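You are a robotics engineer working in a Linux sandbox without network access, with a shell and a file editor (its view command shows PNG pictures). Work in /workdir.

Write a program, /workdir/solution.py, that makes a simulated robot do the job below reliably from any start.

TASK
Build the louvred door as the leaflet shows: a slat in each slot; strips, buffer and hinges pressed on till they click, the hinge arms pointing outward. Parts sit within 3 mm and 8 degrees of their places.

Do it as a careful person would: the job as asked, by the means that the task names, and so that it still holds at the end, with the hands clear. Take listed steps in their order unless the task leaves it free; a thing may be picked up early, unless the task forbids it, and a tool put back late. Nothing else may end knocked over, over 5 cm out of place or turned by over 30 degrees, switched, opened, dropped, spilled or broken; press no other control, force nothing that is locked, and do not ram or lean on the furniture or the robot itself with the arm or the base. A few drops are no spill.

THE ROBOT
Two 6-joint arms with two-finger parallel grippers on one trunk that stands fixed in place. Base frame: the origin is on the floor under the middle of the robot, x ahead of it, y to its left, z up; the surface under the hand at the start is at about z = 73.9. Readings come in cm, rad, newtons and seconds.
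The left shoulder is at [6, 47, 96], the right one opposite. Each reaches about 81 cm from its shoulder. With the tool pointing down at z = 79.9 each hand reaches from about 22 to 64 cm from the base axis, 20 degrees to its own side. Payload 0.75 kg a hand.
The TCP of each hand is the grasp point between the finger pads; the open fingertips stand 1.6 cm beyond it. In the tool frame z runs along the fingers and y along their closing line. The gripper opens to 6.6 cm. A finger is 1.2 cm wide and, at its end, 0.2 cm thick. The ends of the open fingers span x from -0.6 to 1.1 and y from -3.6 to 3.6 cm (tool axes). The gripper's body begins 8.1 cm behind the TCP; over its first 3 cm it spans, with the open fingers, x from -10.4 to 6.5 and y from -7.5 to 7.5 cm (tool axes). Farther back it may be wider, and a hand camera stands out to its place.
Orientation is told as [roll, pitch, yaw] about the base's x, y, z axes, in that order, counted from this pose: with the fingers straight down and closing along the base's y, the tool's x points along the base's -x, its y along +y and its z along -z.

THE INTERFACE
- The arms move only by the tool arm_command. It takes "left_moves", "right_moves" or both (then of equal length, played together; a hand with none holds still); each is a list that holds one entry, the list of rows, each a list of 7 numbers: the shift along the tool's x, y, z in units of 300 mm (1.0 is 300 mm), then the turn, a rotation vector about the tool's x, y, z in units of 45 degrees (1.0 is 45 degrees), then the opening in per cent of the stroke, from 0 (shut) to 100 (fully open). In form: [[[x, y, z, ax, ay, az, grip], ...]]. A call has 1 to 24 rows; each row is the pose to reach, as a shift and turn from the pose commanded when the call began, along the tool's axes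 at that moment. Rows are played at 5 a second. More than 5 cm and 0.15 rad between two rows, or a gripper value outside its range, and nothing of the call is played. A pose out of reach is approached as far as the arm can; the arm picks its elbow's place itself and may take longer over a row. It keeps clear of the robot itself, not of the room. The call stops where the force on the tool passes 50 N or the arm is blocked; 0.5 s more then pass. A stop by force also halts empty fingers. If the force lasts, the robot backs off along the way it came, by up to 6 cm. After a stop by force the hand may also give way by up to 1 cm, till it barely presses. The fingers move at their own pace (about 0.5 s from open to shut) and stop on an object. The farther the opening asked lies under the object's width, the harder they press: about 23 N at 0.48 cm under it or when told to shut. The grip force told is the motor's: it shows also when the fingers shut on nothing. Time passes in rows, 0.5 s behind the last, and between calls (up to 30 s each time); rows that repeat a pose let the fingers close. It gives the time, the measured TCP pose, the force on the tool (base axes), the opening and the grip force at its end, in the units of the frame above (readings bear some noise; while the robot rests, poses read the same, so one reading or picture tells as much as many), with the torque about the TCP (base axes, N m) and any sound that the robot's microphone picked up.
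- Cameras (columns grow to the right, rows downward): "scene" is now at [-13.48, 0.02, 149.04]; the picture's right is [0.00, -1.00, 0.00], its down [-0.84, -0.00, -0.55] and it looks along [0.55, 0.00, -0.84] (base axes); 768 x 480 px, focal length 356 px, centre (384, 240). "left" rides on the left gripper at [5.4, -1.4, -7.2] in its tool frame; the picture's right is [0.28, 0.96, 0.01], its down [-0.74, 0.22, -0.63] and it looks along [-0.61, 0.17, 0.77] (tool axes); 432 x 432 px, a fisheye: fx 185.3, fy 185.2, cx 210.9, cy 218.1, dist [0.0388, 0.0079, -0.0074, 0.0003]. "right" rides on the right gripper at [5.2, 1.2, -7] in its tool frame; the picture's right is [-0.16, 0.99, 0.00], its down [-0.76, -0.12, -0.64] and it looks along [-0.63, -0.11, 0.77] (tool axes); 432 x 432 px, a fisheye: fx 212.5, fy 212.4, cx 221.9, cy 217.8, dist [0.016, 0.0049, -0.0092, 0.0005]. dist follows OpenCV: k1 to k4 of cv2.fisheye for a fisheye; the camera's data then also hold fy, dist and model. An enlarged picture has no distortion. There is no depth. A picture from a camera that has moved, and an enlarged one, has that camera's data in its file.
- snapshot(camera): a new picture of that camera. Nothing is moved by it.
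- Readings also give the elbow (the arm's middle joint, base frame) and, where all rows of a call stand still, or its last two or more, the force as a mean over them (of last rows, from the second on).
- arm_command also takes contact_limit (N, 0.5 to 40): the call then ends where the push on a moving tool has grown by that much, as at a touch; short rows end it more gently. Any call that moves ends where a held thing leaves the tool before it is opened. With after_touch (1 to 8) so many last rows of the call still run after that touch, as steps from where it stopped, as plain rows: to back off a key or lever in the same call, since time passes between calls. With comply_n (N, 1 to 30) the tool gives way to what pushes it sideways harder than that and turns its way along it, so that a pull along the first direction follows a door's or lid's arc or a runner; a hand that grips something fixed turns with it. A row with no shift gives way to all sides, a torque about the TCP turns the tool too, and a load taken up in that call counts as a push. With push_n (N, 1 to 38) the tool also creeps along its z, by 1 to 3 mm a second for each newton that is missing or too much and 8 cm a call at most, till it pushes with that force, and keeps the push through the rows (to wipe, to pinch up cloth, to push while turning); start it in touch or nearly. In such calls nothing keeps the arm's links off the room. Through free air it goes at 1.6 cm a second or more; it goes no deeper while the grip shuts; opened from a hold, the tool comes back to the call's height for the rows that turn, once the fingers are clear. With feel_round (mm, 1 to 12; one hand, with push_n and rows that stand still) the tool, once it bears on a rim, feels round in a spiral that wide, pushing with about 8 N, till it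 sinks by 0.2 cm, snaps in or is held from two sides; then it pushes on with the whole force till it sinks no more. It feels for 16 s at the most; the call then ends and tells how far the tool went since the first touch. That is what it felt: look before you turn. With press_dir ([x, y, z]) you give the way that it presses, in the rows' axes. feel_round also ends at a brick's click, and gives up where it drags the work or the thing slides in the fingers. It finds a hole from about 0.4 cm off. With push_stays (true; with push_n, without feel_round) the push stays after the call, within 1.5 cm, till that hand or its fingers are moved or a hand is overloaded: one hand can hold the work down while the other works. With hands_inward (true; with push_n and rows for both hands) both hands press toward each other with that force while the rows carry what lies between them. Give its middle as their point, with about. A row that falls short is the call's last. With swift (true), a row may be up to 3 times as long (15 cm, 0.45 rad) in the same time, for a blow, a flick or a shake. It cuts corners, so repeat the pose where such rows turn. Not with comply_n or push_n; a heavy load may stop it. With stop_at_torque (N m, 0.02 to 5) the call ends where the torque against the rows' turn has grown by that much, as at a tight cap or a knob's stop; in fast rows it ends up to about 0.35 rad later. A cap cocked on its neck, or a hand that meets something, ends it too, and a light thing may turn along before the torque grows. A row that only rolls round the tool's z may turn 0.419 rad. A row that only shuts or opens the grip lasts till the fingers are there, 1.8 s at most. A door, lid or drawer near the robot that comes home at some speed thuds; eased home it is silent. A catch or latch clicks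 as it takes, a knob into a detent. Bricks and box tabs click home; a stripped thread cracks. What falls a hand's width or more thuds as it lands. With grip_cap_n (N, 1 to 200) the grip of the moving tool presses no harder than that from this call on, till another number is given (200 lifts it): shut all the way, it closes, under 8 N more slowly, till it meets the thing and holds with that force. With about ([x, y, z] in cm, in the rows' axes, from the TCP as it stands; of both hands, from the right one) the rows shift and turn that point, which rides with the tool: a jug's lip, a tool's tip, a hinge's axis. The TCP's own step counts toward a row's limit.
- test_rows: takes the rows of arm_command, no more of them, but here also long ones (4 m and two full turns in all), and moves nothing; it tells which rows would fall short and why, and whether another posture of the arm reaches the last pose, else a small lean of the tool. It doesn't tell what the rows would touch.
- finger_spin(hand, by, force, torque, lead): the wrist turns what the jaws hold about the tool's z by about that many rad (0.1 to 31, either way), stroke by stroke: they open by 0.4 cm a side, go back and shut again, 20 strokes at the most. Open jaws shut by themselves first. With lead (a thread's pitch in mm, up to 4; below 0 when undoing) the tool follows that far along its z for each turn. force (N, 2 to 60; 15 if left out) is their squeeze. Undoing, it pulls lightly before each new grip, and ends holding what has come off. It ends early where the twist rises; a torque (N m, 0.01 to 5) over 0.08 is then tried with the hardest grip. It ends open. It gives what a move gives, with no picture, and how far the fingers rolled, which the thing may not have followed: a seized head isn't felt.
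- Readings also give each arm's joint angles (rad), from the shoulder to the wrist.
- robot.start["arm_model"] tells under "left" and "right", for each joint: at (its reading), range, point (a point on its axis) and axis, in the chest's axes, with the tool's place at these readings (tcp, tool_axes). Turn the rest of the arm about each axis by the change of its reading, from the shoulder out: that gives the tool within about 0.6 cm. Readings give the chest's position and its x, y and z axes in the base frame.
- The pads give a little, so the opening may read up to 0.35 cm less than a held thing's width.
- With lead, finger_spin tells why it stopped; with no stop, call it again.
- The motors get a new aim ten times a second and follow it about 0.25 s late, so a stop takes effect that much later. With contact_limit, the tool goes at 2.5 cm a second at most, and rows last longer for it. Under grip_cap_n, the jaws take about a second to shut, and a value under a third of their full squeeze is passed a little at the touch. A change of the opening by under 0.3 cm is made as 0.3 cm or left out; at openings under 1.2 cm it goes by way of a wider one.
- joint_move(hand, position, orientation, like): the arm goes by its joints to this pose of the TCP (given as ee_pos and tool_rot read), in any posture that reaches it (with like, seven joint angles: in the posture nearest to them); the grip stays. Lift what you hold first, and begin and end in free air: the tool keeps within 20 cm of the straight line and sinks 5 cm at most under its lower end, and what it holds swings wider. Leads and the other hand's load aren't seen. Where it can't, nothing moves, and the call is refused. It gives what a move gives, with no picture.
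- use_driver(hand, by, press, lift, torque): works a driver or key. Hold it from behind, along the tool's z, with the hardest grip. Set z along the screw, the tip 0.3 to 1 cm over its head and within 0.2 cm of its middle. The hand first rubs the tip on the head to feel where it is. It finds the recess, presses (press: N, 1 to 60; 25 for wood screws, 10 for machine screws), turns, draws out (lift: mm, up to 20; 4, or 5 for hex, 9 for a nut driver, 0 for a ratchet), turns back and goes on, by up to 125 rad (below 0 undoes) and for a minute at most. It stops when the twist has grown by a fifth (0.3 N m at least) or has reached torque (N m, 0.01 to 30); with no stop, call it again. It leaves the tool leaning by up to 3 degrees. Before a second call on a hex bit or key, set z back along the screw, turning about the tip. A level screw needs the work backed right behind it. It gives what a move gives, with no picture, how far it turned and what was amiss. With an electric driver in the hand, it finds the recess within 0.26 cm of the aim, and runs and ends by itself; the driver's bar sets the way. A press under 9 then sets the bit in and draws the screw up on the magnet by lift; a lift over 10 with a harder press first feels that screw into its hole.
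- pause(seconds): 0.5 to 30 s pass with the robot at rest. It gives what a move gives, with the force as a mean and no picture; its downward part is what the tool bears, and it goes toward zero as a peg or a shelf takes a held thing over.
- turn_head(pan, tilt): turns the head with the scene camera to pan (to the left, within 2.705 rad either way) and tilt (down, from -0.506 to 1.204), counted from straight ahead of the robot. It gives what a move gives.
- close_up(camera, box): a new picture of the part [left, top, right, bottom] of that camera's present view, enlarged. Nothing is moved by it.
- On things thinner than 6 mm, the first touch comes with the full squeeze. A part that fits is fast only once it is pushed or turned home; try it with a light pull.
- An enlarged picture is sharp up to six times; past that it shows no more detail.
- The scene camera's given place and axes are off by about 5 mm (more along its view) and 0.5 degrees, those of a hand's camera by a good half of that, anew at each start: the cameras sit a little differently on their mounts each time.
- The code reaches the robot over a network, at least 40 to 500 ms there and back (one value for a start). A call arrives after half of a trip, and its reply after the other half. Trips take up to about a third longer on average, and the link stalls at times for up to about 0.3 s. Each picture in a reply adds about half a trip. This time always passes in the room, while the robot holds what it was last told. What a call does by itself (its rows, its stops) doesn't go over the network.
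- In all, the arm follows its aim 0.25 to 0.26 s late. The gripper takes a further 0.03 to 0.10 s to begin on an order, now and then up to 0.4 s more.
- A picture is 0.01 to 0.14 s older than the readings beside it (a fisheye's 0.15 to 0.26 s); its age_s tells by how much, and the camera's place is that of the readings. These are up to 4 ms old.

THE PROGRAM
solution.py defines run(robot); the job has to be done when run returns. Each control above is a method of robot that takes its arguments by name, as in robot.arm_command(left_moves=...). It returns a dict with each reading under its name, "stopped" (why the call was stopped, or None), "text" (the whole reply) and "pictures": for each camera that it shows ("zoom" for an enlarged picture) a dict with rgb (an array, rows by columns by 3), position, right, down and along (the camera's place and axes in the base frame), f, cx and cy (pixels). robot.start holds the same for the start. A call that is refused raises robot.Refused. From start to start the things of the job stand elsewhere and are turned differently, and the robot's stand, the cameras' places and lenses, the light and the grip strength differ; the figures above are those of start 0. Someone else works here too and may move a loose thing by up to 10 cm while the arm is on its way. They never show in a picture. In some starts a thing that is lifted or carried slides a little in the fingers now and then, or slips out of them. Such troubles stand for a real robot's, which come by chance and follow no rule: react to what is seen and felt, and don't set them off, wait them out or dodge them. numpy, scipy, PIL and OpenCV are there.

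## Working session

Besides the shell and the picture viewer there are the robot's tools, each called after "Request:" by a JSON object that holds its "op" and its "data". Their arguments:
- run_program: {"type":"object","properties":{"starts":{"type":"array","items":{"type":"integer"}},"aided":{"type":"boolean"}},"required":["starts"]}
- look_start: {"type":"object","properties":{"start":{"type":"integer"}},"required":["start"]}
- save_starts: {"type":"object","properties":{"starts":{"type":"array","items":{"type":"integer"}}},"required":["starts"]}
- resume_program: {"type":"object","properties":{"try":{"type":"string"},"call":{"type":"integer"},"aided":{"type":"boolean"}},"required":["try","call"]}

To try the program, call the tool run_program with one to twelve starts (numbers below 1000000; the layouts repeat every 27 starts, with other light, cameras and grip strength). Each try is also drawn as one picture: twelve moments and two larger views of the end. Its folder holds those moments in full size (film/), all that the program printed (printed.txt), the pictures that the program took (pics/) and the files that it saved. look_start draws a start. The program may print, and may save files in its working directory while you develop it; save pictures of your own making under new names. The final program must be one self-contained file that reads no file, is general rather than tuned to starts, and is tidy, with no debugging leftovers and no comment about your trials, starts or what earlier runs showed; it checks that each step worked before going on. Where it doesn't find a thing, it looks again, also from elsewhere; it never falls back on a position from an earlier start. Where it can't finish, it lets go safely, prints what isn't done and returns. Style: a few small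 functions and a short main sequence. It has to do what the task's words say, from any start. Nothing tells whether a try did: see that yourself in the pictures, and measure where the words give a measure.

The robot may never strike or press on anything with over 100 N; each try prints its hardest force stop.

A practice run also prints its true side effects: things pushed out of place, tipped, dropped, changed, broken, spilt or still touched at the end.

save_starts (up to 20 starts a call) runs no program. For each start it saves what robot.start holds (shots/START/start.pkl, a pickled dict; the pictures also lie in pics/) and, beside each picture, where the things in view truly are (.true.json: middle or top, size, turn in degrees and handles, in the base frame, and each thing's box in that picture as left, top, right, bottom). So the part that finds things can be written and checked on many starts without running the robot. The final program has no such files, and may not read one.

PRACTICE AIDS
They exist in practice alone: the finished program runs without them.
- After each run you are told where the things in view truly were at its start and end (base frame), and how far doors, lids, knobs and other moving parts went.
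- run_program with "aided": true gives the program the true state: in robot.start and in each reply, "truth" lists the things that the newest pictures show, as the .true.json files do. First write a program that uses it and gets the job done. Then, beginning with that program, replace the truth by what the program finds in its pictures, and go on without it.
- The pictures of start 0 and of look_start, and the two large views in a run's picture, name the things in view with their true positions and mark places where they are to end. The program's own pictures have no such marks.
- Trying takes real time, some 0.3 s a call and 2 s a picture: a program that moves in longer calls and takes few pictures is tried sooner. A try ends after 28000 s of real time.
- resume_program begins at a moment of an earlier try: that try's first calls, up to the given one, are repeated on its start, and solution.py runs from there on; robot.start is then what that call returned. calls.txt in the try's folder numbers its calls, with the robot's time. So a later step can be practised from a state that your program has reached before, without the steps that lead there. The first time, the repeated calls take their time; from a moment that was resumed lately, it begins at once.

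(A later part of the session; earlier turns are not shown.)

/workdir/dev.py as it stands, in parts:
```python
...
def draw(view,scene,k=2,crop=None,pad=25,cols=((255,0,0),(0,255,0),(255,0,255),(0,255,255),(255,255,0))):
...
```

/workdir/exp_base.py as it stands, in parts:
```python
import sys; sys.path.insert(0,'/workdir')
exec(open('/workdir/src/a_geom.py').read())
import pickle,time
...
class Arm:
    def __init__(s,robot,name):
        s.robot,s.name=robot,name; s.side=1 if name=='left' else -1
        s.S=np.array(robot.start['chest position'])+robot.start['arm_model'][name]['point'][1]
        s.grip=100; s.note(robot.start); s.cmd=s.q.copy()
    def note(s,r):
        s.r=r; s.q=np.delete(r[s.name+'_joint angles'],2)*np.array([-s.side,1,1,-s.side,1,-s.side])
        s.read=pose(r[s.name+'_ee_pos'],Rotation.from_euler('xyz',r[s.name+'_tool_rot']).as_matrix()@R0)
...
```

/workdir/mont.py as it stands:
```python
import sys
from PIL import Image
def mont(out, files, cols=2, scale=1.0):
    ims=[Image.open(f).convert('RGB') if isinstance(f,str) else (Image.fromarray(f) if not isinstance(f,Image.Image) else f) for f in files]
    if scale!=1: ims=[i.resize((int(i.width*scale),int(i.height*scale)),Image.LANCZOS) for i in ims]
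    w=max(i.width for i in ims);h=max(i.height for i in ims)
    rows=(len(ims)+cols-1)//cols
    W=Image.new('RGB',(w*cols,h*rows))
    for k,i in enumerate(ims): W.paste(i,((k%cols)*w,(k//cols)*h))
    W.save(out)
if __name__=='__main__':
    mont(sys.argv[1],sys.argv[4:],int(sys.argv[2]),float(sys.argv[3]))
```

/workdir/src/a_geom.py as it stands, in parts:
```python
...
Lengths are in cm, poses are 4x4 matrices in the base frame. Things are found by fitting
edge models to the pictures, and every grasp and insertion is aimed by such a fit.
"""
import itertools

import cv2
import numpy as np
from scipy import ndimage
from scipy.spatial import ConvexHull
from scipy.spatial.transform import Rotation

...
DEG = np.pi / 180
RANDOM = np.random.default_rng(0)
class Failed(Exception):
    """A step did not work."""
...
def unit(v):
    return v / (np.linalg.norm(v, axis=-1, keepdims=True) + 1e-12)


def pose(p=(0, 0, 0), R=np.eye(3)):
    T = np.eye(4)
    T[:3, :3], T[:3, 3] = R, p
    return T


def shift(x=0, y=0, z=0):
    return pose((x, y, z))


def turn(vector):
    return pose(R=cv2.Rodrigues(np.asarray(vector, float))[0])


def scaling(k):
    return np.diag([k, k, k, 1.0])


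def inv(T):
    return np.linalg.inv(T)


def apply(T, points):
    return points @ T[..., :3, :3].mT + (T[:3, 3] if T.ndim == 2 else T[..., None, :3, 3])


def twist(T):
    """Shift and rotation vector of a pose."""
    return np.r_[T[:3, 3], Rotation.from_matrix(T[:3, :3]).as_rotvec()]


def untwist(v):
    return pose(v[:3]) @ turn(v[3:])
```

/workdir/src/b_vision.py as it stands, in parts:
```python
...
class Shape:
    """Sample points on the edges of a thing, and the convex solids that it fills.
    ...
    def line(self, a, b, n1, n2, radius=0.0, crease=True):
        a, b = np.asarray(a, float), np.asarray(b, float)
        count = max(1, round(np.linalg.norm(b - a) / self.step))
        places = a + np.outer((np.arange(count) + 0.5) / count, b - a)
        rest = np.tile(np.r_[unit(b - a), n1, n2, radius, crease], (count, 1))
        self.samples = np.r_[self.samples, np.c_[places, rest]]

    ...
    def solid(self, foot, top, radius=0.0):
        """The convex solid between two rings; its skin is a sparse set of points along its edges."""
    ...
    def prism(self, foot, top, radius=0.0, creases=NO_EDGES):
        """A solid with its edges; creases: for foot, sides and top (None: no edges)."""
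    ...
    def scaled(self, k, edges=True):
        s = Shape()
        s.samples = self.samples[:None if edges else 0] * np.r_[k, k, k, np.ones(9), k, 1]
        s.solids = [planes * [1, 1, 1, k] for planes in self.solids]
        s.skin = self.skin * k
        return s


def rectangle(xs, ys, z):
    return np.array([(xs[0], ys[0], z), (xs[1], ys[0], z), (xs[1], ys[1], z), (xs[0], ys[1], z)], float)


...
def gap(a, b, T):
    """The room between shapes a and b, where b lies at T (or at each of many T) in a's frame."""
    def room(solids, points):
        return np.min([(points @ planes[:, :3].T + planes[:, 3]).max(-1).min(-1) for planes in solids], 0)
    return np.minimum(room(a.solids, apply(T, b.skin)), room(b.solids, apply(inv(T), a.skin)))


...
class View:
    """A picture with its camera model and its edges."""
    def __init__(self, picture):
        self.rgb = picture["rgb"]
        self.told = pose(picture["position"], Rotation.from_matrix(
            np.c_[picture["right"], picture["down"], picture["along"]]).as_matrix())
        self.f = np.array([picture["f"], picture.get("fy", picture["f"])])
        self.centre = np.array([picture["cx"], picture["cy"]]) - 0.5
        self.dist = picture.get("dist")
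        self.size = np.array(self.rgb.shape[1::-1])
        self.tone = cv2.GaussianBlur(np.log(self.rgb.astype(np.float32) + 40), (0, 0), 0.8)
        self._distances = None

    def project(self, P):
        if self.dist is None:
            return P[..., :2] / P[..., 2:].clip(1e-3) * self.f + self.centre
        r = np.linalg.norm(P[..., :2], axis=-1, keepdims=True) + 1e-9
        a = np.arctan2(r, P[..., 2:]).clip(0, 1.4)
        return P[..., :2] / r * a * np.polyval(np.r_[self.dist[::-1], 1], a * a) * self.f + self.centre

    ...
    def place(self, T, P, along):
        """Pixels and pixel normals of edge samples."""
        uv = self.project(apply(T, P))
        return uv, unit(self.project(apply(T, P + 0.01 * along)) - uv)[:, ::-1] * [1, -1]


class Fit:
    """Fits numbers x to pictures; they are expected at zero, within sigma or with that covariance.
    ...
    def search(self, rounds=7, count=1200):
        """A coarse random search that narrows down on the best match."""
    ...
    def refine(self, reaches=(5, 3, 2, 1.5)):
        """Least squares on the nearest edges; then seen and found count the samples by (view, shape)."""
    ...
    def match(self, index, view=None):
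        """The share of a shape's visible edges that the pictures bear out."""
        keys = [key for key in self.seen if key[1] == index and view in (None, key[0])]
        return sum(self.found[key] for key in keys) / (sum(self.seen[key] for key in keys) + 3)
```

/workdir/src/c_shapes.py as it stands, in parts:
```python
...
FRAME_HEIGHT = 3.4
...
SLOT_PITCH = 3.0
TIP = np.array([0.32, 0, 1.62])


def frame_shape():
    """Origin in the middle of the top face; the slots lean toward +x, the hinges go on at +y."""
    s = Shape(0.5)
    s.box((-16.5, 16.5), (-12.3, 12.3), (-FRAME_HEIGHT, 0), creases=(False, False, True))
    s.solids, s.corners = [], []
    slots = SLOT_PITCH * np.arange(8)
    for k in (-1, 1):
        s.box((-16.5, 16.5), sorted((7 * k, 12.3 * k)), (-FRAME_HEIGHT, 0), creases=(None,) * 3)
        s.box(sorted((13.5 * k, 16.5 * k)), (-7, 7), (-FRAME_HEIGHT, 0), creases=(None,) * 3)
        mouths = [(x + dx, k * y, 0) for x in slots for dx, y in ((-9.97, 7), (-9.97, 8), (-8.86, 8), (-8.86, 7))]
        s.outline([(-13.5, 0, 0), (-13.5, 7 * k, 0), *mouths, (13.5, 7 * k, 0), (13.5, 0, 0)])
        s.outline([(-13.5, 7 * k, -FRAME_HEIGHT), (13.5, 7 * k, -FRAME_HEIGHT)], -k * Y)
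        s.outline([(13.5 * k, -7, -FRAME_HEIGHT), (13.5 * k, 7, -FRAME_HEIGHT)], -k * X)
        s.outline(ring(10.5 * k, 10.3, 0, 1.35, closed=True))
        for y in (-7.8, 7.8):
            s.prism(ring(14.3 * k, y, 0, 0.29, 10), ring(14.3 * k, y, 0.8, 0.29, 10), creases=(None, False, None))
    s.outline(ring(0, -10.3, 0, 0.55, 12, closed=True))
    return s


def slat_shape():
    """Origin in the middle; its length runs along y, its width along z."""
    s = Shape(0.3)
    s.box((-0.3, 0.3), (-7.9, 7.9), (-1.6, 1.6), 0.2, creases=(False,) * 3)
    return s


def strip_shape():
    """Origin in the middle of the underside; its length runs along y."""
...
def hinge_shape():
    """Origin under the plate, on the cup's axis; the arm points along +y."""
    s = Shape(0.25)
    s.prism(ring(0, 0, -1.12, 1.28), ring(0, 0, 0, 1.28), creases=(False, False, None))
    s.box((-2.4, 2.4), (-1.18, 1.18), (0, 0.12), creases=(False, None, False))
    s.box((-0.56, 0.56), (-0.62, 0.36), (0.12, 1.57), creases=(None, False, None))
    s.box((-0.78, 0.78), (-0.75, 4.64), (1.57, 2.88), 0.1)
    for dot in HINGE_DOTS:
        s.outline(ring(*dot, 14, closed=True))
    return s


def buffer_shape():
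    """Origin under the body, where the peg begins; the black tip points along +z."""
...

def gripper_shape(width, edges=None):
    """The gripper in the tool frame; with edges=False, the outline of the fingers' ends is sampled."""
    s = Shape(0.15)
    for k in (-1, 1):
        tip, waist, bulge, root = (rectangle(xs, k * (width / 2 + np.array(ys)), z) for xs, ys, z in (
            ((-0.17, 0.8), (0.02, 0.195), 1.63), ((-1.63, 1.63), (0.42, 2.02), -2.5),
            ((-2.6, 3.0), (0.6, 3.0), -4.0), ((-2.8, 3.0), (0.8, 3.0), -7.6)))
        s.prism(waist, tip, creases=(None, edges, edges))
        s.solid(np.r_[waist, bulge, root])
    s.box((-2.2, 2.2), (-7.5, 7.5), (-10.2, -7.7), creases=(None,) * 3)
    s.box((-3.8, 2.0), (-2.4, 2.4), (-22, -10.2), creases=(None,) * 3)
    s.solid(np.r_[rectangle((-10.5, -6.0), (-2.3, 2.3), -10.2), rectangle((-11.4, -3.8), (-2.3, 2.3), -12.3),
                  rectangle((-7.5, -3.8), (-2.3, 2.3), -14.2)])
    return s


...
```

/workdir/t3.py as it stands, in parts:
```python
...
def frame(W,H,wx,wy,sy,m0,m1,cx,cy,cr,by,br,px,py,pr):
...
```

View /workdir/v/a.png

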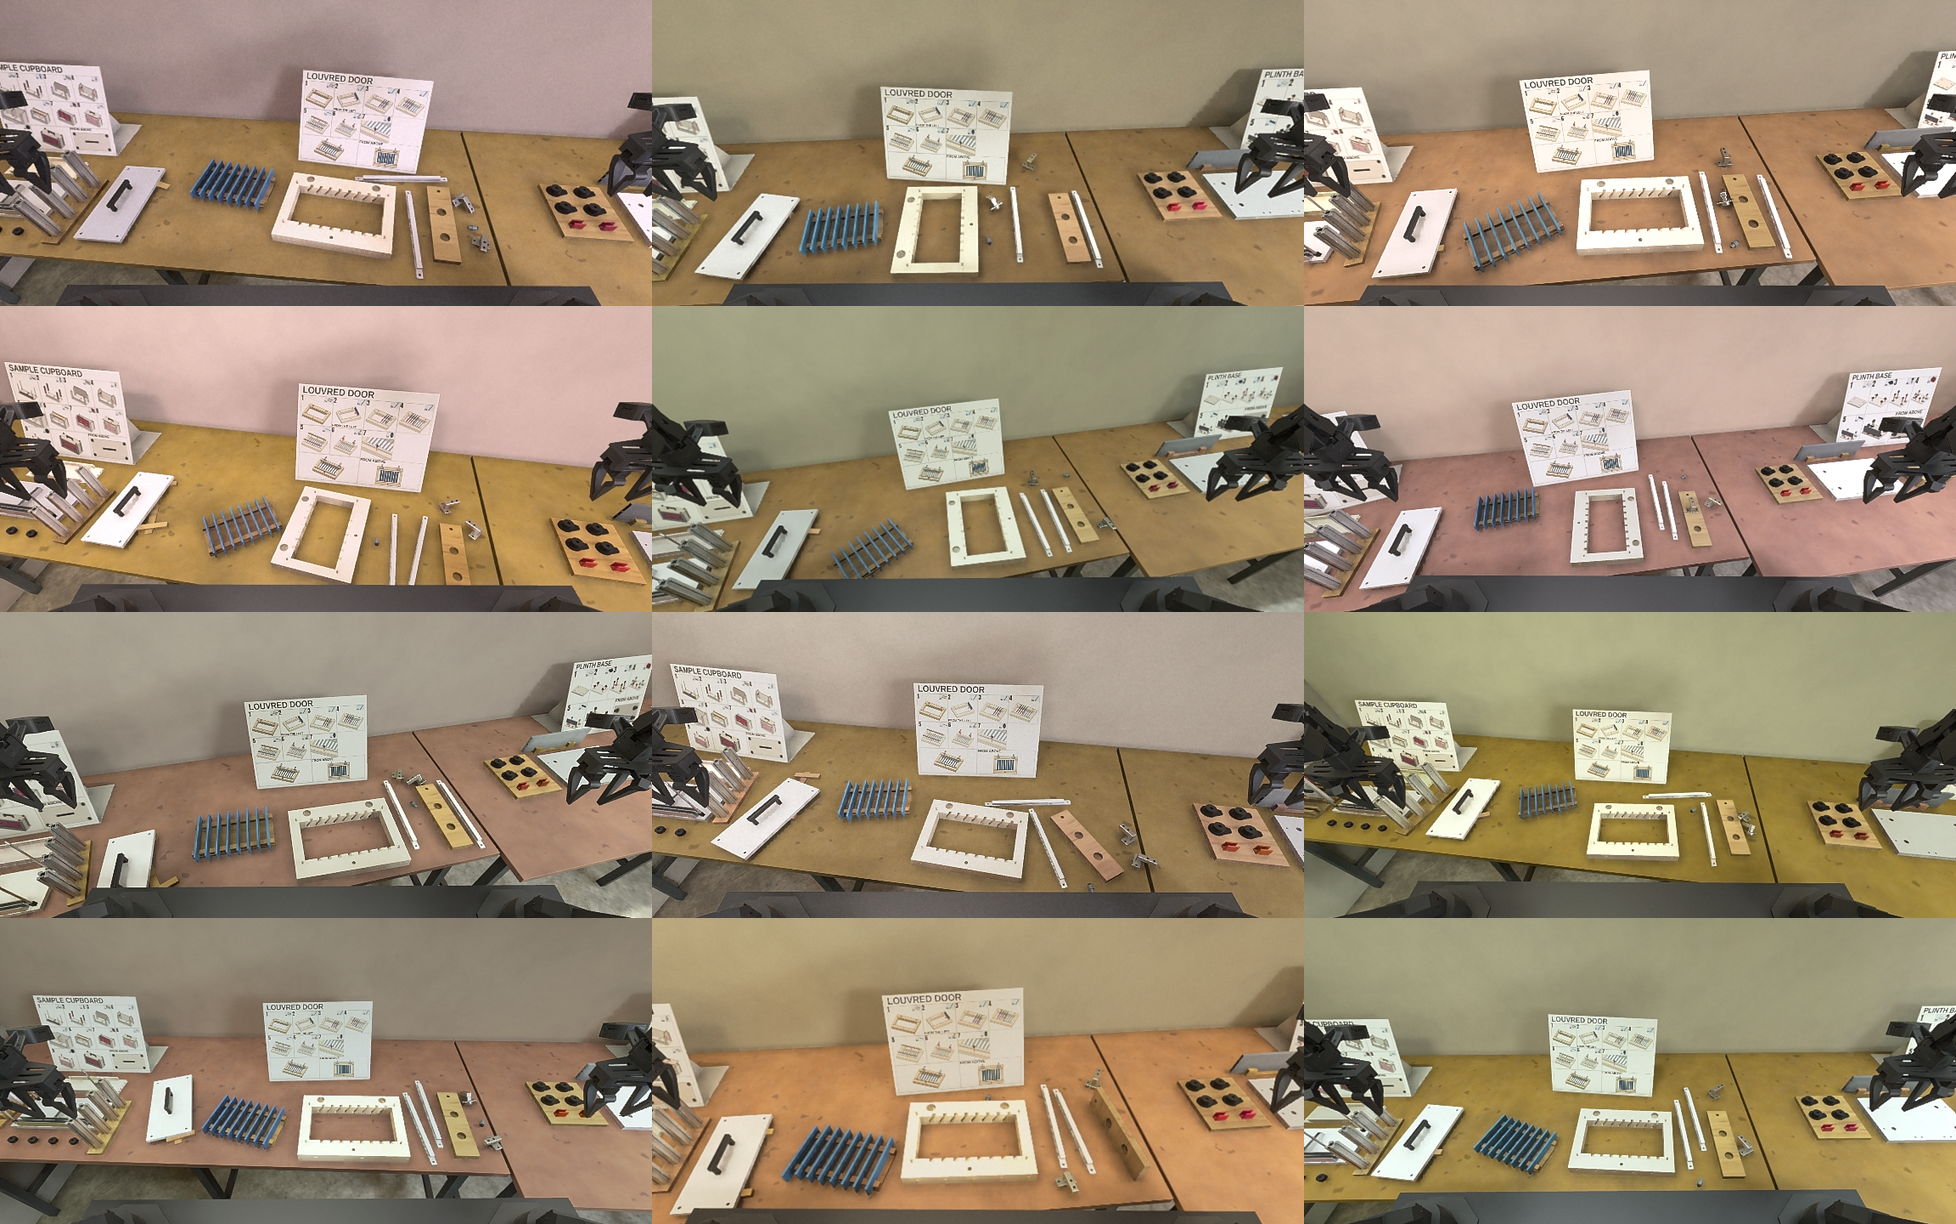

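```bash
cd /workdir && python3 - <<'EOF'
s=open('src/c_shapes.py').read()
s=s.replace("s.solids, s.corners = [], []","s.solids = []").replace(", creases=(None,) * 3)",")")
s=s.replace("s.box((-0.78, 0.78), (-0.75, 4.64), (1.57, 2.88), 0.1)","s.box((-0.78, 0.78), (-0.75, 4.64), (1.57, 2.88), 0.1, creases=(True, True, True))")
s=s.replace("TIP = np.array([0.32, 0, 1.62])\n","TIP = np.array([0.32, 0, 1.62])\nPINCH = np.array([0.32, 0, 1.25])\n")
a=s.index('def gripper_shape')
s=s[:a]+'''@functools.cache
def gripper_shape(width, edges=None):
    """The gripper in the tool frame; with edges=False, the outline of the fingers' ends is sampled."""
    s = Shape()
    for k in (-1, 1):
        tip, waist, bulge, root = (rectangle(xs, k * (width / 2 + np.array(ys)), z) for xs, ys, z in (
            ((-0.17, 0.8), (0.02, 0.195), 1.63), ((-1.63, 1.63), (0.42, 2.02), -2.5),
            ((-2.6, 3.0), (0.6, 3.0), -4.0), ((-2.8, 3.0), (0.8, 3.0), -7.6)))
        s.step = 0.15
        s.prism(waist, tip, creases=(None, edges, edges))
        s.step = 0.5
        s.solid(waist, bulge)
        s.solid(bulge, root)
    s.box((-2.2, 2.2), (-7.5, 7.5), (-10.2, -7.7)).box((-3.8, 2.0), (-2.6, 2.6), (-22, -10.2))
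    s.box((4.2, 6.6), (-2.4, 2.4), (-11, -7.8))
    s.solid(rectangle((-10.5, -6.0), (-2.3, 2.3), -10.2), rectangle((-11.8, -3.8), (-2.3, 2.3), -14))
    s.skin = np.r_[s.skin, rectangle((4.2, 6.4), (-2.4, 2.4), -6.0)]
    return s


FRAME, SLAT, STRIP, HINGE, BUFFER = frame_shape(), slat_shape(), strip_shape(), hinge_shape(), buffer_shape()
LINK = Shape(1).box((-2.5, 2.5), (-3, 3), (-2, 31))


'''
open('src/c_shapes.py','w').write(s)
s=open('src/a_geom.py').read()
s=s.replace("import itertools\n","import functools\nimport itertools\n").replace("from scipy import ndimage\n","from scipy import ndimage\nfrom scipy.linalg import block_diag\n")
s=s.replace('''def pose(p=(0, 0, 0)''','''def size(v):
    return np.linalg.norm(v, axis=-1)


def pose(p=(0, 0, 0)''')
open('src/a_geom.py','w').write(s)
EOF
cat > src/d_arm.py <<'EOF'
# ---------------------------------------------------------------- the arms

UPPER_ARM, FOREARM, HAND, ELBOW_BEND, STROKE = 30.594, 30.0, 19.97, 0.1965, 6.6
AXES = (Z, Y, Y, Z, Y, Z)
JOINT_RANGE = np.array([(-3.0, -1.8, 0.4, -3.03, 0.15, -3.03), (3.0, 1.22, 3.0, 3.03, 2.2, 3.03)])
JOINT_OFFSET = np.array([0.018, 0.008, 0.01, 0.045, 0.028, 0.028])
DEAD_BAND = np.array([0.003, 0.012, 0.006, 0.003, 0.003, 0.003])
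SAG = np.array([0, 0.02, 0.006, 0, 0, 0])
HAND_PLAY = np.repeat([0.08, 0.004], 3)


class Arm:
    """One arm. Its joint angles q are the true ones: the readings plus the offsets found for them."""

    def __init__(self, robot, name):
        self.robot, self.name, self.side = robot, name, 1 if name == "left" else -1
        self.shoulder = np.add(robot.start["chest position"], robot.start["arm_model"][name]["point"][1])
        self.offset, self.way, self.trim, self.opening = np.zeros(6), np.zeros(6), np.eye(4), STROKE
        self.note(robot.start)
        self.command = self.read
        self.mount = inv(self.hand) @ View(robot.start["pictures"][name]).told

    def note(self, reply):
        self.reply, self.width = reply, reply[self.name + "_width"]
        self.read = np.delete(reply[self.name + "_joint angles"], 2) * [-self.side, 1, 1, -self.side, 1, -self.side]

    @property
    def q(self):
        return self.read + self.offset

    @property
    def hand(self):
        return self.fk(self.q) @ self.trim

    def links(self, q):
        """The poses at the six joints and at the TCP."""
        T, poses = pose(self.shoulder), []
        for axis, angle, length in zip(AXES, q + [0, ELBOW_BEND, -ELBOW_BEND, 0, 0, 0],
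                                       (0, UPPER_ARM, FOREARM, 0, 0, HAND)):
            poses.append(T @ turn(axis * angle))
            T = poses[-1] @ shift(z=length)
        return np.array(poses + [T])

    def fk(self, q):
        return self.links(q)[-1]

    def ik(self, T):
        """Joint angles for one hand pose or many; out of reach, the elbow comes out stretched."""
        T = T @ inv(self.trim)
        wrist = T[..., :3, 3] - HAND * T[..., :3, 2] - self.shoulder
        elbow = np.arccos(np.clip((size(wrist) ** 2 - UPPER_ARM ** 2 - FOREARM ** 2) / (2 * UPPER_ARM * FOREARM), -1, 1))
        pan = np.arctan2(wrist[..., 1], wrist[..., 0])
        lift = np.arccos(unit(wrist)[..., 2]) - np.arctan2(np.sin(elbow), UPPER_ARM / FOREARM + np.cos(elbow))
        M = Rotation.from_euler("ZY", np.stack([pan, lift + elbow], -1)).as_matrix().mT @ T[..., :3, :3]
        return np.stack([pan, lift - ELBOW_BEND, elbow + ELBOW_BEND, np.arctan2(M[..., 1, 2], M[..., 0, 2]),
                         np.arccos(M[..., 2, 2].clip(-1, 1)), np.arctan2(M[..., 2, 1], -M[..., 2, 0])], -1)

    def margin(self, T):
        """How far the joints stay from their limits at these hand poses."""
        read = self.ik(T) - self.offset
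        return np.minimum(read - JOINT_RANGE[0], JOINT_RANGE[1] - read).min(-1)

    def send(self, commands, pace=1.0, **options):
        """Plays joint commands as rows; returns what was heard."""
        poses, heard = [self.fk(self.command)], ""
        for a, b in zip([self.command] + commands, commands):
            for count in itertools.count(1):
                steps = [self.fk(q) for q in np.linspace(a, b, count + 1)]
                strides = np.array([twist(inv(u) @ v) for u, v in zip(steps, steps[1:])])
                if size(strides[:, :3]).max() < 4.8 * pace and size(strides[:, 3:]).max() < 0.14 * pace:
                    break
            poses += steps[1:]
        self.command = commands[-1]
        for first in range(0, len(poses) - 1, 20):
            rows = [[*(twist(inv(poses[first]) @ T) / np.repeat([30, 45 * DEG], 3)).tolist(), 100 * self.opening / STROKE]
                    for T in poses[first + 1:first + 21]]
            self.note(self.robot.arm_command(**{self.name + "_moves": [rows]}, **options))
            if self.reply["stopped"]:
                self.command = self.read - SAG
                raise Failed(f"the {self.name} arm stopped: {self.reply['stopped']}")
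        return heard

    def play(self, path, pace=1.0, free=True):
        """Goes through joint angles, leading each joint by its dead band. A free move ends without contact."""
        commands = []
        for a, b in zip([self.q, *path], path):
            way = np.where(np.abs(b - a) > 0.002, np.sign(b - a), self.way)
            if np.any(way != self.way):
                commands.append(([self.command] + commands)[-1] + (way - self.way) * DEAD_BAND)
            commands.append(b - self.offset - SAG + way * DEAD_BAND)
            self.way = way
        self.send(commands + commands[-1:], pace)
        if free:
            self.command = self.read - SAG + self.way * DEAD_BAND

    def slide(self, goal, pace=0.25, free=True):
        """Moves the hand along a straight line."""
        step = twist(inv(self.hand) @ goal)
        shares = np.linspace(0, 1, int(size(step[:3]) / 2) + 2)[1:]
        self.play(list(self.ik(np.array([self.hand @ untwist(step * k) for k in shares]))), pace, free)

    def grip(self, opening):
        self.opening = float(np.clip(opening, 0, STROKE))
        self.send([self.command] * 3)

    def view(self):
        self.note(self.robot.snapshot(camera=self.name))
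        return View(self.reply["pictures"][self.name])


EOF
cat > src/e_cell.py <<'EOF'
# ---------------------------------------------------------------- what is where

TABLE_HEIGHT = 73.9
SCENE_CAMERA_ERROR = np.array([0.5, 0.5, 0.9, 0.009, 0.009, 0.009])
FRAME_PLAY = np.array([0.2, 0.2, 0.05, 0.002, 0.002, 0.01])
TOOL_DOWN = turn(Y * np.pi)


class Thing:
    """A shape somewhere: its place is in the base frame, or in the tool frame of the arm that holds it."""

    def __init__(self, shape, place, kind=None):
        self.shape, self.bulk, self.place, self.kind, self.holder = shape, shape.scaled(1, False), place, kind, None

    @property
    def pose(self):
        return self.holder.hand @ self.place if self.holder else self.place

    def pass_to(self, holder):
        self.place, self.holder = inv(holder.hand) @ self.pose if holder else self.pose, holder


class Cell:
    """The robot and all that it knows of the bench."""

    def __init__(self, robot):
        self.robot, self.arms = robot, [Arm(robot, "left"), Arm(robot, "right")]
        self.scale, self.table, self.camera_fix = 1.0, TABLE_HEIGHT, np.eye(4)
        self.overview, self.frame, self.parts, self.fixtures = None, None, [], []
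        trunk = Shape(1).box((-40, 18), (-65, 65), (79, 84.5))
        for arm in self.arms:
            trunk.box((-12, 15), arm.shoulder[1] + np.array([-9, 9]), (84, 99))
        self.fixtures.append(Thing(trunk, pose()))

    def other(self, arm):
        return self.arms[arm is self.arms[0]]

    def things(self):
        return [self.frame] * bool(self.frame) + self.parts + self.fixtures

    def bodies(self, arm):
        links = arm.links(arm.q)
        return [(gripper_shape(round(arm.width, 1)), arm.hand), (LINK, links[1]), (LINK, links[2])]

    def zoom(self, points):
        """An enlarged scene picture that holds these points."""
        uv = self.overview.project(apply(inv(self.overview.eye), points))
        half = np.array([1.6, 1]) * np.clip((np.ptp(uv, axis=0) / [1.6, 1]).max() / 2 + 4, 40, 240)
        middle = np.clip((uv.min(0) + uv.max(0)) / 2, half, self.overview.size - half)
        box = [round(v) for v in np.r_[middle - half, middle + half]]
        view = View(self.robot.close_up(camera="scene", box=box)["pictures"]["zoom"])
        view.eye = self.camera_fix @ view.told
        return view

    def fit(self, loose, views):
        """A fit of the loose things (each with its sigma) and of the hands to views (each with its arm or None)."""
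        def scenes(x):
            steps = [untwist(v) for v in x.reshape(-1, 6)]
            hands = {arm: T @ step for (arm, T), step in zip(wrists.items(), steps[len(loose):])}
            world = [(thing.shape, hands.get(thing.holder, np.eye(4)) @ thing.place @ step)
                     for thing, step in zip(loose, steps)]
            world += [(gripper_shape(round(arm.width, 1)), hands[arm]) for arm in self.arms] + still
            backs = [inv(hands[arm] @ arm.mount if arm else view.eye) for view, arm in views]
            return [[(shape, back @ T) for shape, T in world] for back in backs]

        wrists = {arm: arm.fk(arm.q) for arm in self.arms}
        still = [(thing.bulk, thing.pose) for thing in self.things() if thing not in loose]
        still += [body for arm in self.arms for body in self.bodies(arm)[1:]]
        return Fit([view for view, _ in views], scenes, np.concatenate([*loose.values(), HAND_PLAY, HAND_PLAY]))

    def accept(self, loose, fit):
        steps = [untwist(v) for v in fit.x.reshape(-1, 6)]
        for thing, step in zip(loose, steps):
            thing.place = thing.place @ step
        for arm, step in zip(self.arms, steps[len(loose):]):
            arm.trim = step

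    def room(self, arm, shape, poses, but=()):
        """The room that a shape moved by this arm has at each of these poses."""
        others = [(thing.bulk, thing.pose) for thing in self.things() if thing.holder is not arm and thing not in but]
        points = apply(poses, shape.skin)
        least = points[..., 2].min(1) - self.table
        for other, T in others + self.bodies(self.other(arm)):
            corners = apply(T, other.skin)
            near = np.maximum(points.min(1) - corners.max(0), corners.min(0) - points.max(1)).max(1) < least.clip(0, 8)
            if near.any():
                least[near] = np.minimum(least[near], gap(other, shape, inv(T) @ poses[near]))
        return least

    def hand_room(self, arm, hands, but=()):
        """The same for the gripper as it is, with what it holds."""
        moved = [(gripper_shape(round(arm.width, 1)), pose())]
        moved += [(part.bulk, part.place) for part in self.parts if part.holder is arm]
        return np.min([self.room(arm, shape, hands @ T, but) for shape, T in moved], 0)


def travel(cell, arm, goal):
    """Takes the hand to a pose on a way through free air, by detours where it needs them."""
    def raised(q, by):
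        return np.clip(q + np.array([0, -1, 0.3, 0, 0.5, 0]) * by, *(JOINT_RANGE + arm.offset + [[0.03], [-0.03]]))

    def lack(path):
        legs = [np.linspace(a, b, int(np.abs(b - a).max() / 0.07) + 2) for a, b in zip([start] + path, path)]
        hands = np.array([arm.fk(q) for q in np.concatenate(legs)])
        room = cell.hand_room(arm, hands)
        wanted = [room[i] - 0.3 + 0.2 * size(hands[:, :3, 3] - hands[i, :3, 3]) for i in (0, -1)]
        return max(0, np.max(np.min(wanted, 0).clip(None, 4) - room))

    start, end = arm.q, arm.ik(goal)
    ways = [[end]] + [[raised(start, a), raised(end, b), end] for a, b in ((0, 0.15), (0.15, 0), (0.15, 0.15), (0.3, 0.3))]
    for _ in range(30):
        middle = raised((start + end) / 2 + RANDOM.normal(0, 0.3, 6), 0.3)
        ways.append([raised(start, RANDOM.uniform(0, 0.2)), middle, raised(end, RANDOM.uniform(0, 0.2)), end])
    tried = []
    for path in ways:
        tried.append(lack(path))
        if tried[-1] == 0:
            break
    if min(tried) > 1.5:
        raise Failed(f"the {arm.name} arm has no free way")
    arm.play(ways[np.argmin(tried)])


def park(cell, arm):
    goal = shift(24, 54 * arm.side, 110) @ TOOL_DOWN
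    if size(arm.ik(goal) - arm.q) > 0.2:
        travel(cell, arm, goal)


def vantages(cell, arm, point, distance):
    """Hand poses in free air from which the hand's camera sees a point."""
    hands = []
    for _ in range(300):
        R = turn([*RANDOM.normal(0, 0.35, 2), 0]) @ turn(Z * RANDOM.uniform(-np.pi, np.pi)) @ TOOL_DOWN
        ray = unit(np.array([RANDOM.uniform(-0.45, 0), RANDOM.uniform(-0.3, 0.3), 1]))
        hands.append(pose(point) @ R @ pose(-arm.mount[:3, 3] - ray * distance * RANDOM.uniform(1, 1.5)))
    hands = np.array(hands)
    hands = hands[arm.margin(hands) > 0.12]
    return hands[cell.hand_room(arm, hands) > 5]


def find_mount(arm):
    """Finds how the hand's camera sits, from the outline of the open fingers."""
    def mount(x):
        return pose(x[:3]) @ arm.mount @ turn(x[3:])

    fingers = gripper_shape(STROKE, False)
    fit = Fit([arm.view()], lambda x: [[(fingers, inv(mount(x)))]], np.repeat([0.3, 0.005], 3)).search().refine()
    if fit.match(0) > 0.5:
        arm.mount = mount(fit.x)
    return fit.match(0) > 0.5


def calibrate(cell):
    """Finds the joints' offsets, the scene camera's true place and the kit's size from views of the frame."""
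    def frame_at(x):
        return pose(x[18:21]) @ first @ turn(Z * x[21]) @ scaling(cell.scale + x[22])

    def camera_fix(x):
        return cell.overview.told @ untwist(x[12:18]) @ inv(cell.overview.told)

    def learn(view, arm):
        def scenes(step):
            x = mean + step[:23]
            if not arm:
                return [[(FRAME, inv(camera_fix(x) @ view.told) @ frame_at(x))]]
            hand = arm.fk(arm.read + x[6 * cell.arms.index(arm):][:6]) @ untwist(step[23:])
            return [[(FRAME, inv(hand @ arm.mount) @ frame_at(x)), (gripper_shape(STROKE), inv(arm.mount))]]

        fit = Fit([view], scenes, block_diag(spread, np.diag(HAND_PLAY ** 2))).search().refine()
        log("learn", arm and arm.name, fit.match(0), fit.seen)
        return (mean + fit.x[:23], fit.spread[:23, :23]) if fit.match(0) > 0.55 else (mean, spread)

    first, mean = cell.frame.place, np.zeros(23)
    spread = np.diag(np.r_[JOINT_OFFSET, JOINT_OFFSET, SCENE_CAMERA_ERROR, 1, 1, 1, 0.015, 0.015] ** 2)
    mean, spread = learn(cell.zoom(apply(first, cell.frame.shape.skin)), None)
    for arm in cell.arms:
        hands, visited, mounted = vantages(cell, arm, first[:3, 3] + 6 * arm.side * Y, 20), [], False
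        for _ in range(min(6, len(hands))):
            apart = np.min([size(arm.ik(hands) - q) for q in visited] + [np.full(len(hands), 1.3)], 0)
            travel(cell, arm, hands[np.argmax(apart - 0.2 * size(arm.ik(hands) - arm.q))])
            visited.append(arm.q)
            mounted = mounted or find_mount(arm)
            mean, spread = learn(arm.view(), arm)
        park(cell, arm)
    cell.arms[0].offset, cell.arms[1].offset = mean[:6], mean[6:12]
    cell.camera_fix, place = camera_fix(mean), frame_at(mean)
    cell.overview.eye = cell.camera_fix @ cell.overview.told
    cell.scale += mean[22]
    cell.frame = Thing(FRAME.scaled(cell.scale), place @ scaling(1 / cell.scale))
    cell.table = place[2, 3] - FRAME_HEIGHT * cell.scale
    log("calibrated", mean, np.sqrt(np.diag(spread)), cell.scale, cell.table, twist(cell.frame.place))


EOF
python3 - <<'EOF'
s=open('/workdir/src/b_vision.py').read()
s=s.replace("        self.f = np.array([picture","        self.eye = self.told\n        self.f = np.array([picture")
open('/workdir/src/b_vision.py','w').write(s)
EOF
cat >> dev.py <<'EOF'
def log(*a): print(*[round(float(v),3) if isinstance(v,float) else v for v in a],flush=True)
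_n=[0]
def show(fit,tag,k=2):
    ims=[draw(v,sc,k if v.dist is not None else 1.8) for v,sc in zip(fit.views,fit.scenes(fit.x))]
    _n[0]+=1; h=max(i.shape[0] for i in ims)
    cv2.imwrite(f'f{_n[0]:03d}_{tag}.jpg',np.hstack([np.pad(i,((0,h-i.shape[0]),(0,0),(0,0))) for i in ims])[...,::-1])
def truth_of(tr,name): return [t for t in tr if t['name']==name]
def save_cell(cell,name):
    r=cell.robot
    for o in [cell]+cell.arms: o.robot=None
    pickle.dump(cell,open(name,'wb'))
    for o in [cell]+cell.arms: o.robot=r
def load_cell(robot,name):
    cell=pickle.load(open(name,'rb'))
    for o in [cell]+cell.arms: o.robot=robot
    return cell
def aided_start(robot):
    cell=Cell(robot)
    for arm in cell.arms: park(cell,arm)
    robot.turn_head(pan=0,tilt=0.88)
    r=robot.snapshot(camera='scene'); cell.overview=View(r['pictures']['scene']); cell.truth=r['truth']
    t=truth_of(r['truth'],'door frame')[0]; k=cell.scale=(t['size'][0]+t['size'][1])/57.6
    log('true',t,k)
    cell.frame=Thing(FRAME.scaled(k),shift(*t['centre'][:2],t['foot_top_z'][0]+3.4*k)@turn(Z*t['yaw']*DEG))
    cell.fixtures.append(Thing(Shape(1).box((66,80),(-30,30),(74,102)),pose()))
    calibrate(cell); cell.fixtures.pop()
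    return cell
EOF
cat > solution.py <<'EOF'
import sys; sys.path.insert(0,'/workdir')
from dev import *
def run(robot):
    t=time.time()
    cell=aided_start(robot)
    save_cell(cell,'cell.pkl'); log(time.time()-t,time.process_time())
EOF
python3 -c "
from dev import *
print([len(s.skin) for s in (FRAME,SLAT,STRIP,HINGE,BUFFER,LINK,gripper_shape(2.))],[len(p) for p in gripper_shape(2.).solids])"
```

```text
[276, 56, 124, 82, 72, 40, 252] [6, 6, 6, 6, 6, 6, 6, 6, 6, 6]
```

Request:
{"op": "run_program", "data": {"starts": [1,11], "aided": true}}

```text
start 1: the program crashed; ended at 13 s after 7 calls; force stops 0; side effects: none; picture: runs/012_start1/film.png
truly, at the start (base frame, cm): door frame middle [39.7, 12.3, 76.3], turned 0.0 degrees; louvre slat middle [37.9, 53.0, 76.5], turned 100.0 degrees; louvre slat middle [38.4, 50.1, 76.5], turned 100.0 degrees; louvre slat middle [38.9, 47.2, 76.5], turned 100.0 degrees; louvre slat middle [39.5, 44.3, 76.5], turned 100.0 degrees; louvre slat middle [40.0, 41.4, 76.5], turned 100.0 degrees; louvre slat middle [40.5, 38.4, 76.5], turned 100.0 degrees; louvre slat middle [41.0, 35.5, 76.5], turned 100.0 degrees; louvre slat middle [41.5, 32.6, 76.5], turned 100.0 degrees; cover strip middle [43.2, -12.5, 74.9], turned 0.0 degrees; cover strip middle [41.2, -34.8, 74.9], turned -178.0 degrees; door hinge middle [70.3, -20.5, 76.2], turned -125.0 degrees; door hinge middle [50.4, -5.0, 75.5], turned -58.0 degrees; door buffer middle [35.3, -3.2, 74.9], turned 112.0 degrees; slat rack middle [39.7, 42.8, 75.1], turned -80.0 degrees; hinge holder middle [40.9, -28.7, 75.0], turned -87.0 degrees
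truly, at the end (base frame, cm): door frame middle [39.7, 12.3, 76.3], turned 0.0 degrees; louvre slat middle [37.9, 53.0, 76.5], turned 100.0 degrees; louvre slat middle [38.4, 50.1, 76.5], turned 100.0 degrees; louvre slat middle [38.9, 47.2, 76.5], turned 100.0 degrees; louvre slat middle [39.5, 44.3, 76.5], turned 100.0 degrees; louvre slat middle [40.0, 41.4, 76.5], turned 100.0 degrees; louvre slat middle [40.5, 38.4, 76.5], turned 100.0 degrees; louvre slat middle [41.0, 35.5, 76.5], turned 100.0 degrees; louvre slat middle [41.5, 32.6, 76.5], turned 100.0 degrees; cover strip middle [43.2, -12.5, 74.9], turned 0.0 degrees; cover strip middle [41.2, -34.8, 74.9], turned -178.0 degrees; door hinge middle [70.3, -20.5, 76.2], turned -125.0 degrees; door hinge middle [50.4, -5.0, 75.5], turned -58.0 degrees; door buffer middle [35.3, -3.2, 74.9], turned 112.0 degrees; slat rack middle [39.7, 42.8, 75.1], turned -80.0 degrees; leaflet middle [71.4, 11.0, 88.1], turned -95.0 degrees
true {'name': 'door frame', 'centre': [39.7, 12.3, 76.3], 'size': [32.6, 24.3, 4.3], 'yaw': 0.0, 'tilt': 0, 'foot_top_z': [74.1, 78.5]} 0.988
learn None 0.907 {(0, 0): 628}
Traceback (most recent call last):
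  File "solution.py", line 5, in run
    cell=aided_start(robot)
  File "/workdir/dev.py", line 55, in aided_start
    calibrate(cell); cell.fixtures.pop()
    ~~~~~~~~~^^^^^^
  File "/workdir/src/e_cell.py", line 183, in calibrate
    mounted = mounted or find_mount(arm)
                         ~~~~~~~~~~^^^^^
  File "/workdir/src/e_cell.py", line 148, in find_mount
    fit = Fit([arm.view()], lambda x: [[(fingers, inv(mount(x)))]], np.repeat([0.3, 0.005], 3)).search().refine()
               ~~~~~~~~^^
  File "/workdir/src/d_arm.py", line 107, in view
    self.note(self.robot.snapshot(camera=self.name))
    ~~~~~~~~~^^^^^^^^^^^^^^^^^^^^^^^^^^^^^^^^^^^^^^^
  File "/workdir/src/d_arm.py", line 24, in note
    self.reply, self.width = reply, reply[self.name + "_width"]
                                    ~~~~~^^^^^^^^^^^^^^^^^^^^^^
KeyError: 'left_width'

start 11: the program crashed; ended at 13 s after 7 calls; force stops 0; side effects: none; picture: runs/012_start11/film.png
truly, at the start (base frame, cm): door frame middle [40.0, 1.6, 75.6], turned -93.0 degrees; louvre slat middle [43.0, 47.3, 75.8], turned 67.0 degrees; louvre slat middle [41.9, 44.6, 75.8], turned 67.0 degrees; louvre slat middle [40.7, 41.8, 75.8], turned 67.0 degrees; louvre slat middle [39.5, 39.0, 75.8], turned 67.0 degrees; louvre slat middle [38.4, 36.3, 75.8], turned 67.0 degrees; louvre slat middle [37.2, 33.5, 75.8], turned 67.0 degrees; louvre slat middle [36.0, 30.7, 75.8], turned 67.0 degrees; louvre slat middle [34.9, 28.0, 75.8], turned 67.0 degrees; cover strip middle [44.7, -19.3, 74.2], turned 2.0 degrees; cover strip middle [51.7, -24.4, 74.2], turned -176.0 degrees; door hinge middle [37.5, -38.5, 75.4], turned -63.0 degrees; door hinge middle [63.3, -35.1, 75.4], turned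 -147.0 degrees; door buffer middle [24.5, -21.9, 74.2], turned -125.0 degrees; slat rack middle [38.9, 37.6, 74.4], turned -113.0 degrees; hinge holder middle [39.7, -32.8, 74.2], turned -90.0 degrees
truly, at the end (base frame, cm): door frame middle [40.0, 1.6, 75.6], turned -93.0 degrees; louvre slat middle [43.0, 47.3, 75.8], turned 67.0 degrees; louvre slat middle [41.9, 44.6, 75.8], turned 67.0 degrees; louvre slat middle [40.7, 41.8, 75.8], turned 67.0 degrees; louvre slat middle [39.5, 39.0, 75.8], turned 67.0 degrees; louvre slat middle [38.4, 36.3, 75.8], turned 67.0 degrees; louvre slat middle [37.2, 33.5, 75.8], turned 67.0 degrees; louvre slat middle [36.0, 30.7, 75.8], turned 67.0 degrees; louvre slat middle [34.9, 28.0, 75.8], turned 67.0 degrees; cover strip middle [44.7, -19.3, 74.2], turned 2.0 degrees; cover strip middle [51.7, -24.4, 74.2], turned -176.0 degrees; door hinge middle [37.5, -38.5, 75.4], turned -63.0 degrees; door hinge middle [63.3, -35.1, 75.4], turned -147.0 degrees; door buffer middle [24.5, -21.9, 74.2], turned -125.0 degrees; slat rack middle [38.9, 37.6, 74.4], turned -113.0 degrees; leaflet middle [73.0, 9.8, 86.0], turned -96.0 degrees
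true {'name': 'door frame', 'centre': [40.0, 1.6, 75.6], 'size': [33.0, 24.6, 4.4], 'yaw': -93.0, 'tilt': 0, 'foot_top_z': [73.4, 77.8]} 1.0
learn None 0.944 {(0, 0): 684}
Traceback (most recent call last):
  File "solution.py", line 5, in run
    cell=aided_start(robot)
  File "/workdir/dev.py", line 55, in aided_start
    calibrate(cell); cell.fixtures.pop()
    ~~~~~~~~~^^^^^^
  File "/workdir/src/e_cell.py", line 183, in calibrate
    mounted = mounted or find_mount(arm)
                         ~~~~~~~~~~^^^^^
  File "/workdir/src/e_cell.py", line 148, in find_mount
    fit = Fit([arm.view()], lambda x: [[(fingers, inv(mount(x)))]], np.repeat([0.3, 0.005], 3)).search().refine()
               ~~~~~~~~^^
  File "/workdir/src/d_arm.py", line 107, in view
    self.note(self.robot.snapshot(camera=self.name))
    ~~~~~~~~~^^^^^^^^^^^^^^^^^^^^^^^^^^^^^^^^^^^^^^^
  File "/workdir/src/d_arm.py", line 24, in note
    self.reply, self.width = reply, reply[self.name + "_width"]
                                    ~~~~~^^^^^^^^^^^^^^^^^^^^^^
KeyError: 'left_width'
```

```bash
cd /workdir && python3 - <<'EOF'
s=open('src/d_arm.py').read()
s=s.replace('''        self.note(self.robot.snapshot(camera=self.name))
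        return View(self.reply["pictures"][self.name])''','''        self.note(self.robot.pause(seconds=0.5))
        return View(self.robot.snapshot(camera=self.name)["pictures"][self.name])''')
open('src/d_arm.py','w').write(s)
EOF
```

```text
(no output)
```

Request:
{"op": "run_program", "data": {"starts": [1,11], "aided": true}}

```text
start 1: the program ran to its end; ended at 86 s after 48 calls; force stops 0; side effects: none; picture: runs/013_start1/film.png
truly, at the start (base frame, cm): door frame middle [39.7, 12.3, 76.3], turned 0.0 degrees; louvre slat middle [37.9, 53.0, 76.5], turned 100.0 degrees; louvre slat middle [38.4, 50.1, 76.5], turned 100.0 degrees; louvre slat middle [38.9, 47.2, 76.5], turned 100.0 degrees; louvre slat middle [39.5, 44.3, 76.5], turned 100.0 degrees; louvre slat middle [40.0, 41.4, 76.5], turned 100.0 degrees; louvre slat middle [40.5, 38.4, 76.5], turned 100.0 degrees; louvre slat middle [41.0, 35.5, 76.5], turned 100.0 degrees; louvre slat middle [41.5, 32.6, 76.5], turned 100.0 degrees; cover strip middle [43.2, -12.5, 74.9], turned 0.0 degrees; cover strip middle [41.2, -34.8, 74.9], turned -178.0 degrees; door hinge middle [70.3, -20.5, 76.2], turned -125.0 degrees; door hinge middle [50.4, -5.0, 75.5], turned -58.0 degrees; door buffer middle [35.3, -3.2, 74.9], turned 112.0 degrees; slat rack middle [39.7, 42.8, 75.1], turned -80.0 degrees; hinge holder middle [40.9, -28.7, 75.0], turned -87.0 degrees
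truly, at the end (base frame, cm): door frame middle [39.7, 12.3, 76.3], turned 0.0 degrees; louvre slat middle [37.9, 53.0, 76.5], turned 100.0 degrees; louvre slat middle [38.4, 50.1, 76.5], turned 100.0 degrees; louvre slat middle [38.9, 47.2, 76.5], turned 100.0 degrees; louvre slat middle [39.5, 44.3, 76.5], turned 100.0 degrees; louvre slat middle [40.0, 41.4, 76.5], turned 100.0 degrees; louvre slat middle [40.5, 38.4, 76.5], turned 100.0 degrees; louvre slat middle [41.0, 35.5, 76.5], turned 100.0 degrees; louvre slat middle [41.5, 32.6, 76.5], turned 100.0 degrees; cover strip middle [43.2, -12.5, 74.9], turned 0.0 degrees; cover strip middle [41.2, -34.8, 74.9], turned -178.0 degrees; door hinge middle [70.3, -20.5, 76.2], turned -125.0 degrees; door hinge middle [50.4, -5.0, 75.5], turned -58.0 degrees; door buffer middle [35.3, -3.2, 74.9], turned 112.0 degrees; slat rack middle [39.7, 42.8, 75.1], turned -80.0 degrees; cupboard top middle [38.1, 70.5, 77.5], turned 171.0 degrees
true {'name': 'door frame', 'centre': [39.7, 12.3, 76.3], 'size': [32.6, 24.3, 4.3], 'yaw': 0.0, 'tilt': 0, 'foot_top_z': [74.1, 78.5]} 0.988
learn None 0.918 {(0, 0): 616}
learn left 0.883 {(0, 0): 479}
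learn left 0.907 {(0, 0): 559}
learn left 0.87 {(0, 0): 482}
learn left 0.857 {(0, 0): 407}
learn left 0.847 {(0, 0): 583}
learn left 0.881 {(0, 0): 517}
learn right 0.836 {(0, 0): 669}
learn right 0.794 {(0, 0): 682}
learn right 0.733 {(0, 0): 383}
learn right 0.815 {(0, 0): 567}
learn right 0.826 {(0, 0): 577}
learn right 0.797 {(0, 0): 673}
calibrated [ 0.003 -0.005  0.002 -0.023 -0.003  0.025 -0.032 -0.006 -0.003  0.074  0.049  0.045 -0.452 -0.207  0.353  0.005  0.006  0.01  -0.099 -0.127  0.31   0.    -0.006] [0.002 0.003 0.005 0.002 0.004 0.004 0.002 0.004 0.005 0.002 0.003 0.003 0.169 0.114 0.218 0.001 0.002 0.002 0.093 0.081 0.148 0.002 0.003] 0.982 74.43 [39.601 12.173 77.769  0.     0.     0.   ]
49.825 1.936

start 11: the program ran to its end; ended at 79 s after 49 calls; force stops 0; side effects: none; picture: runs/013_start11/film.png
truly, at the start (base frame, cm): door frame middle [40.0, 1.6, 75.6], turned -93.0 degrees; louvre slat middle [43.0, 47.3, 75.8], turned 67.0 degrees; louvre slat middle [41.9, 44.6, 75.8], turned 67.0 degrees; louvre slat middle [40.7, 41.8, 75.8], turned 67.0 degrees; louvre slat middle [39.5, 39.0, 75.8], turned 67.0 degrees; louvre slat middle [38.4, 36.3, 75.8], turned 67.0 degrees; louvre slat middle [37.2, 33.5, 75.8], turned 67.0 degrees; louvre slat middle [36.0, 30.7, 75.8], turned 67.0 degrees; louvre slat middle [34.9, 28.0, 75.8], turned 67.0 degrees; cover strip middle [44.7, -19.3, 74.2], turned 2.0 degrees; cover strip middle [51.7, -24.4, 74.2], turned -176.0 degrees; door hinge middle [37.5, -38.5, 75.4], turned -63.0 degrees; door hinge middle [63.3, -35.1, 75.4], turned -147.0 degrees; door buffer middle [24.5, -21.9, 74.2], turned -125.0 degrees; slat rack middle [38.9, 37.6, 74.4], turned -113.0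 degrees; hinge holder middle [39.7, -32.8, 74.2], turned -90.0 degrees
truly, at the end (base frame, cm): door frame middle [40.0, 1.6, 75.6], turned -93.0 degrees; louvre slat middle [43.0, 47.3, 75.8], turned 67.0 degrees; louvre slat middle [41.9, 44.6, 75.8], turned 67.0 degrees; louvre slat middle [40.7, 41.8, 75.8], turned 67.0 degrees; louvre slat middle [39.5, 39.0, 75.8], turned 67.0 degrees; louvre slat middle [38.4, 36.3, 75.8], turned 67.0 degrees; louvre slat middle [37.2, 33.5, 75.8], turned 67.0 degrees; louvre slat middle [36.0, 30.7, 75.8], turned 67.0 degrees; louvre slat middle [34.9, 28.0, 75.8], turned 67.0 degrees; cover strip middle [44.7, -19.3, 74.2], turned 2.0 degrees; cover strip middle [51.7, -24.4, 74.2], turned -176.0 degrees; door hinge middle [37.5, -38.5, 75.4], turned -63.0 degrees; door hinge middle [63.3, -35.1, 75.4], turned -147.0 degrees; door buffer middle [24.5, -21.9, 74.2], turned -125.0 degrees; cupboard top middle [41.0, 70.6, 76.6], turned 173.0 degrees; slat rack middle [38.9, 37.6, 74.4], turned -113.0 degrees
true {'name': 'door frame', 'centre': [40.0, 1.6, 75.6], 'size': [33.0, 24.6, 4.4], 'yaw': -93.0, 'tilt': 0, 'foot_top_z': [73.4, 77.8]} 1.0
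learn None 0.944 {(0, 0): 684}
learn left 0.83 {(0, 0): 606}
learn left 0.84 {(0, 0): 612}
learn left 0.923 {(0, 0): 693}
learn left 0.883 {(0, 0): 596}
learn left 0.884 {(0, 0): 542}
learn left 0.91 {(0, 0): 527}
learn right 0.832 {(0, 0): 602}
learn right 0.871 {(0, 0): 449}
learn right 0.887 {(0, 0): 587}
learn right 0.876 {(0, 0): 562}
learn right 0.88 {(0, 0): 514}
learn right 0.86 {(0, 0): 610}
calibrated [-0.012  0.005 -0.002  0.05   0.028  0.025  0.012  0.    -0.    -0.013  0.008  0.     0.017  0.549 -0.996 -0.006  0.001  0.005 -0.464  0.352 -0.062 -0.006 -0.   ] [0.002 0.003 0.004 0.002 0.003 0.004 0.002 0.003 0.004 0.002 0.002 0.004 0.148 0.102 0.17  0.001 0.002 0.002 0.097 0.083 0.116 0.002 0.002] 1.0 73.339 [39.536  1.952 76.738 -0.    -0.    -1.629]
46.325 1.944
```

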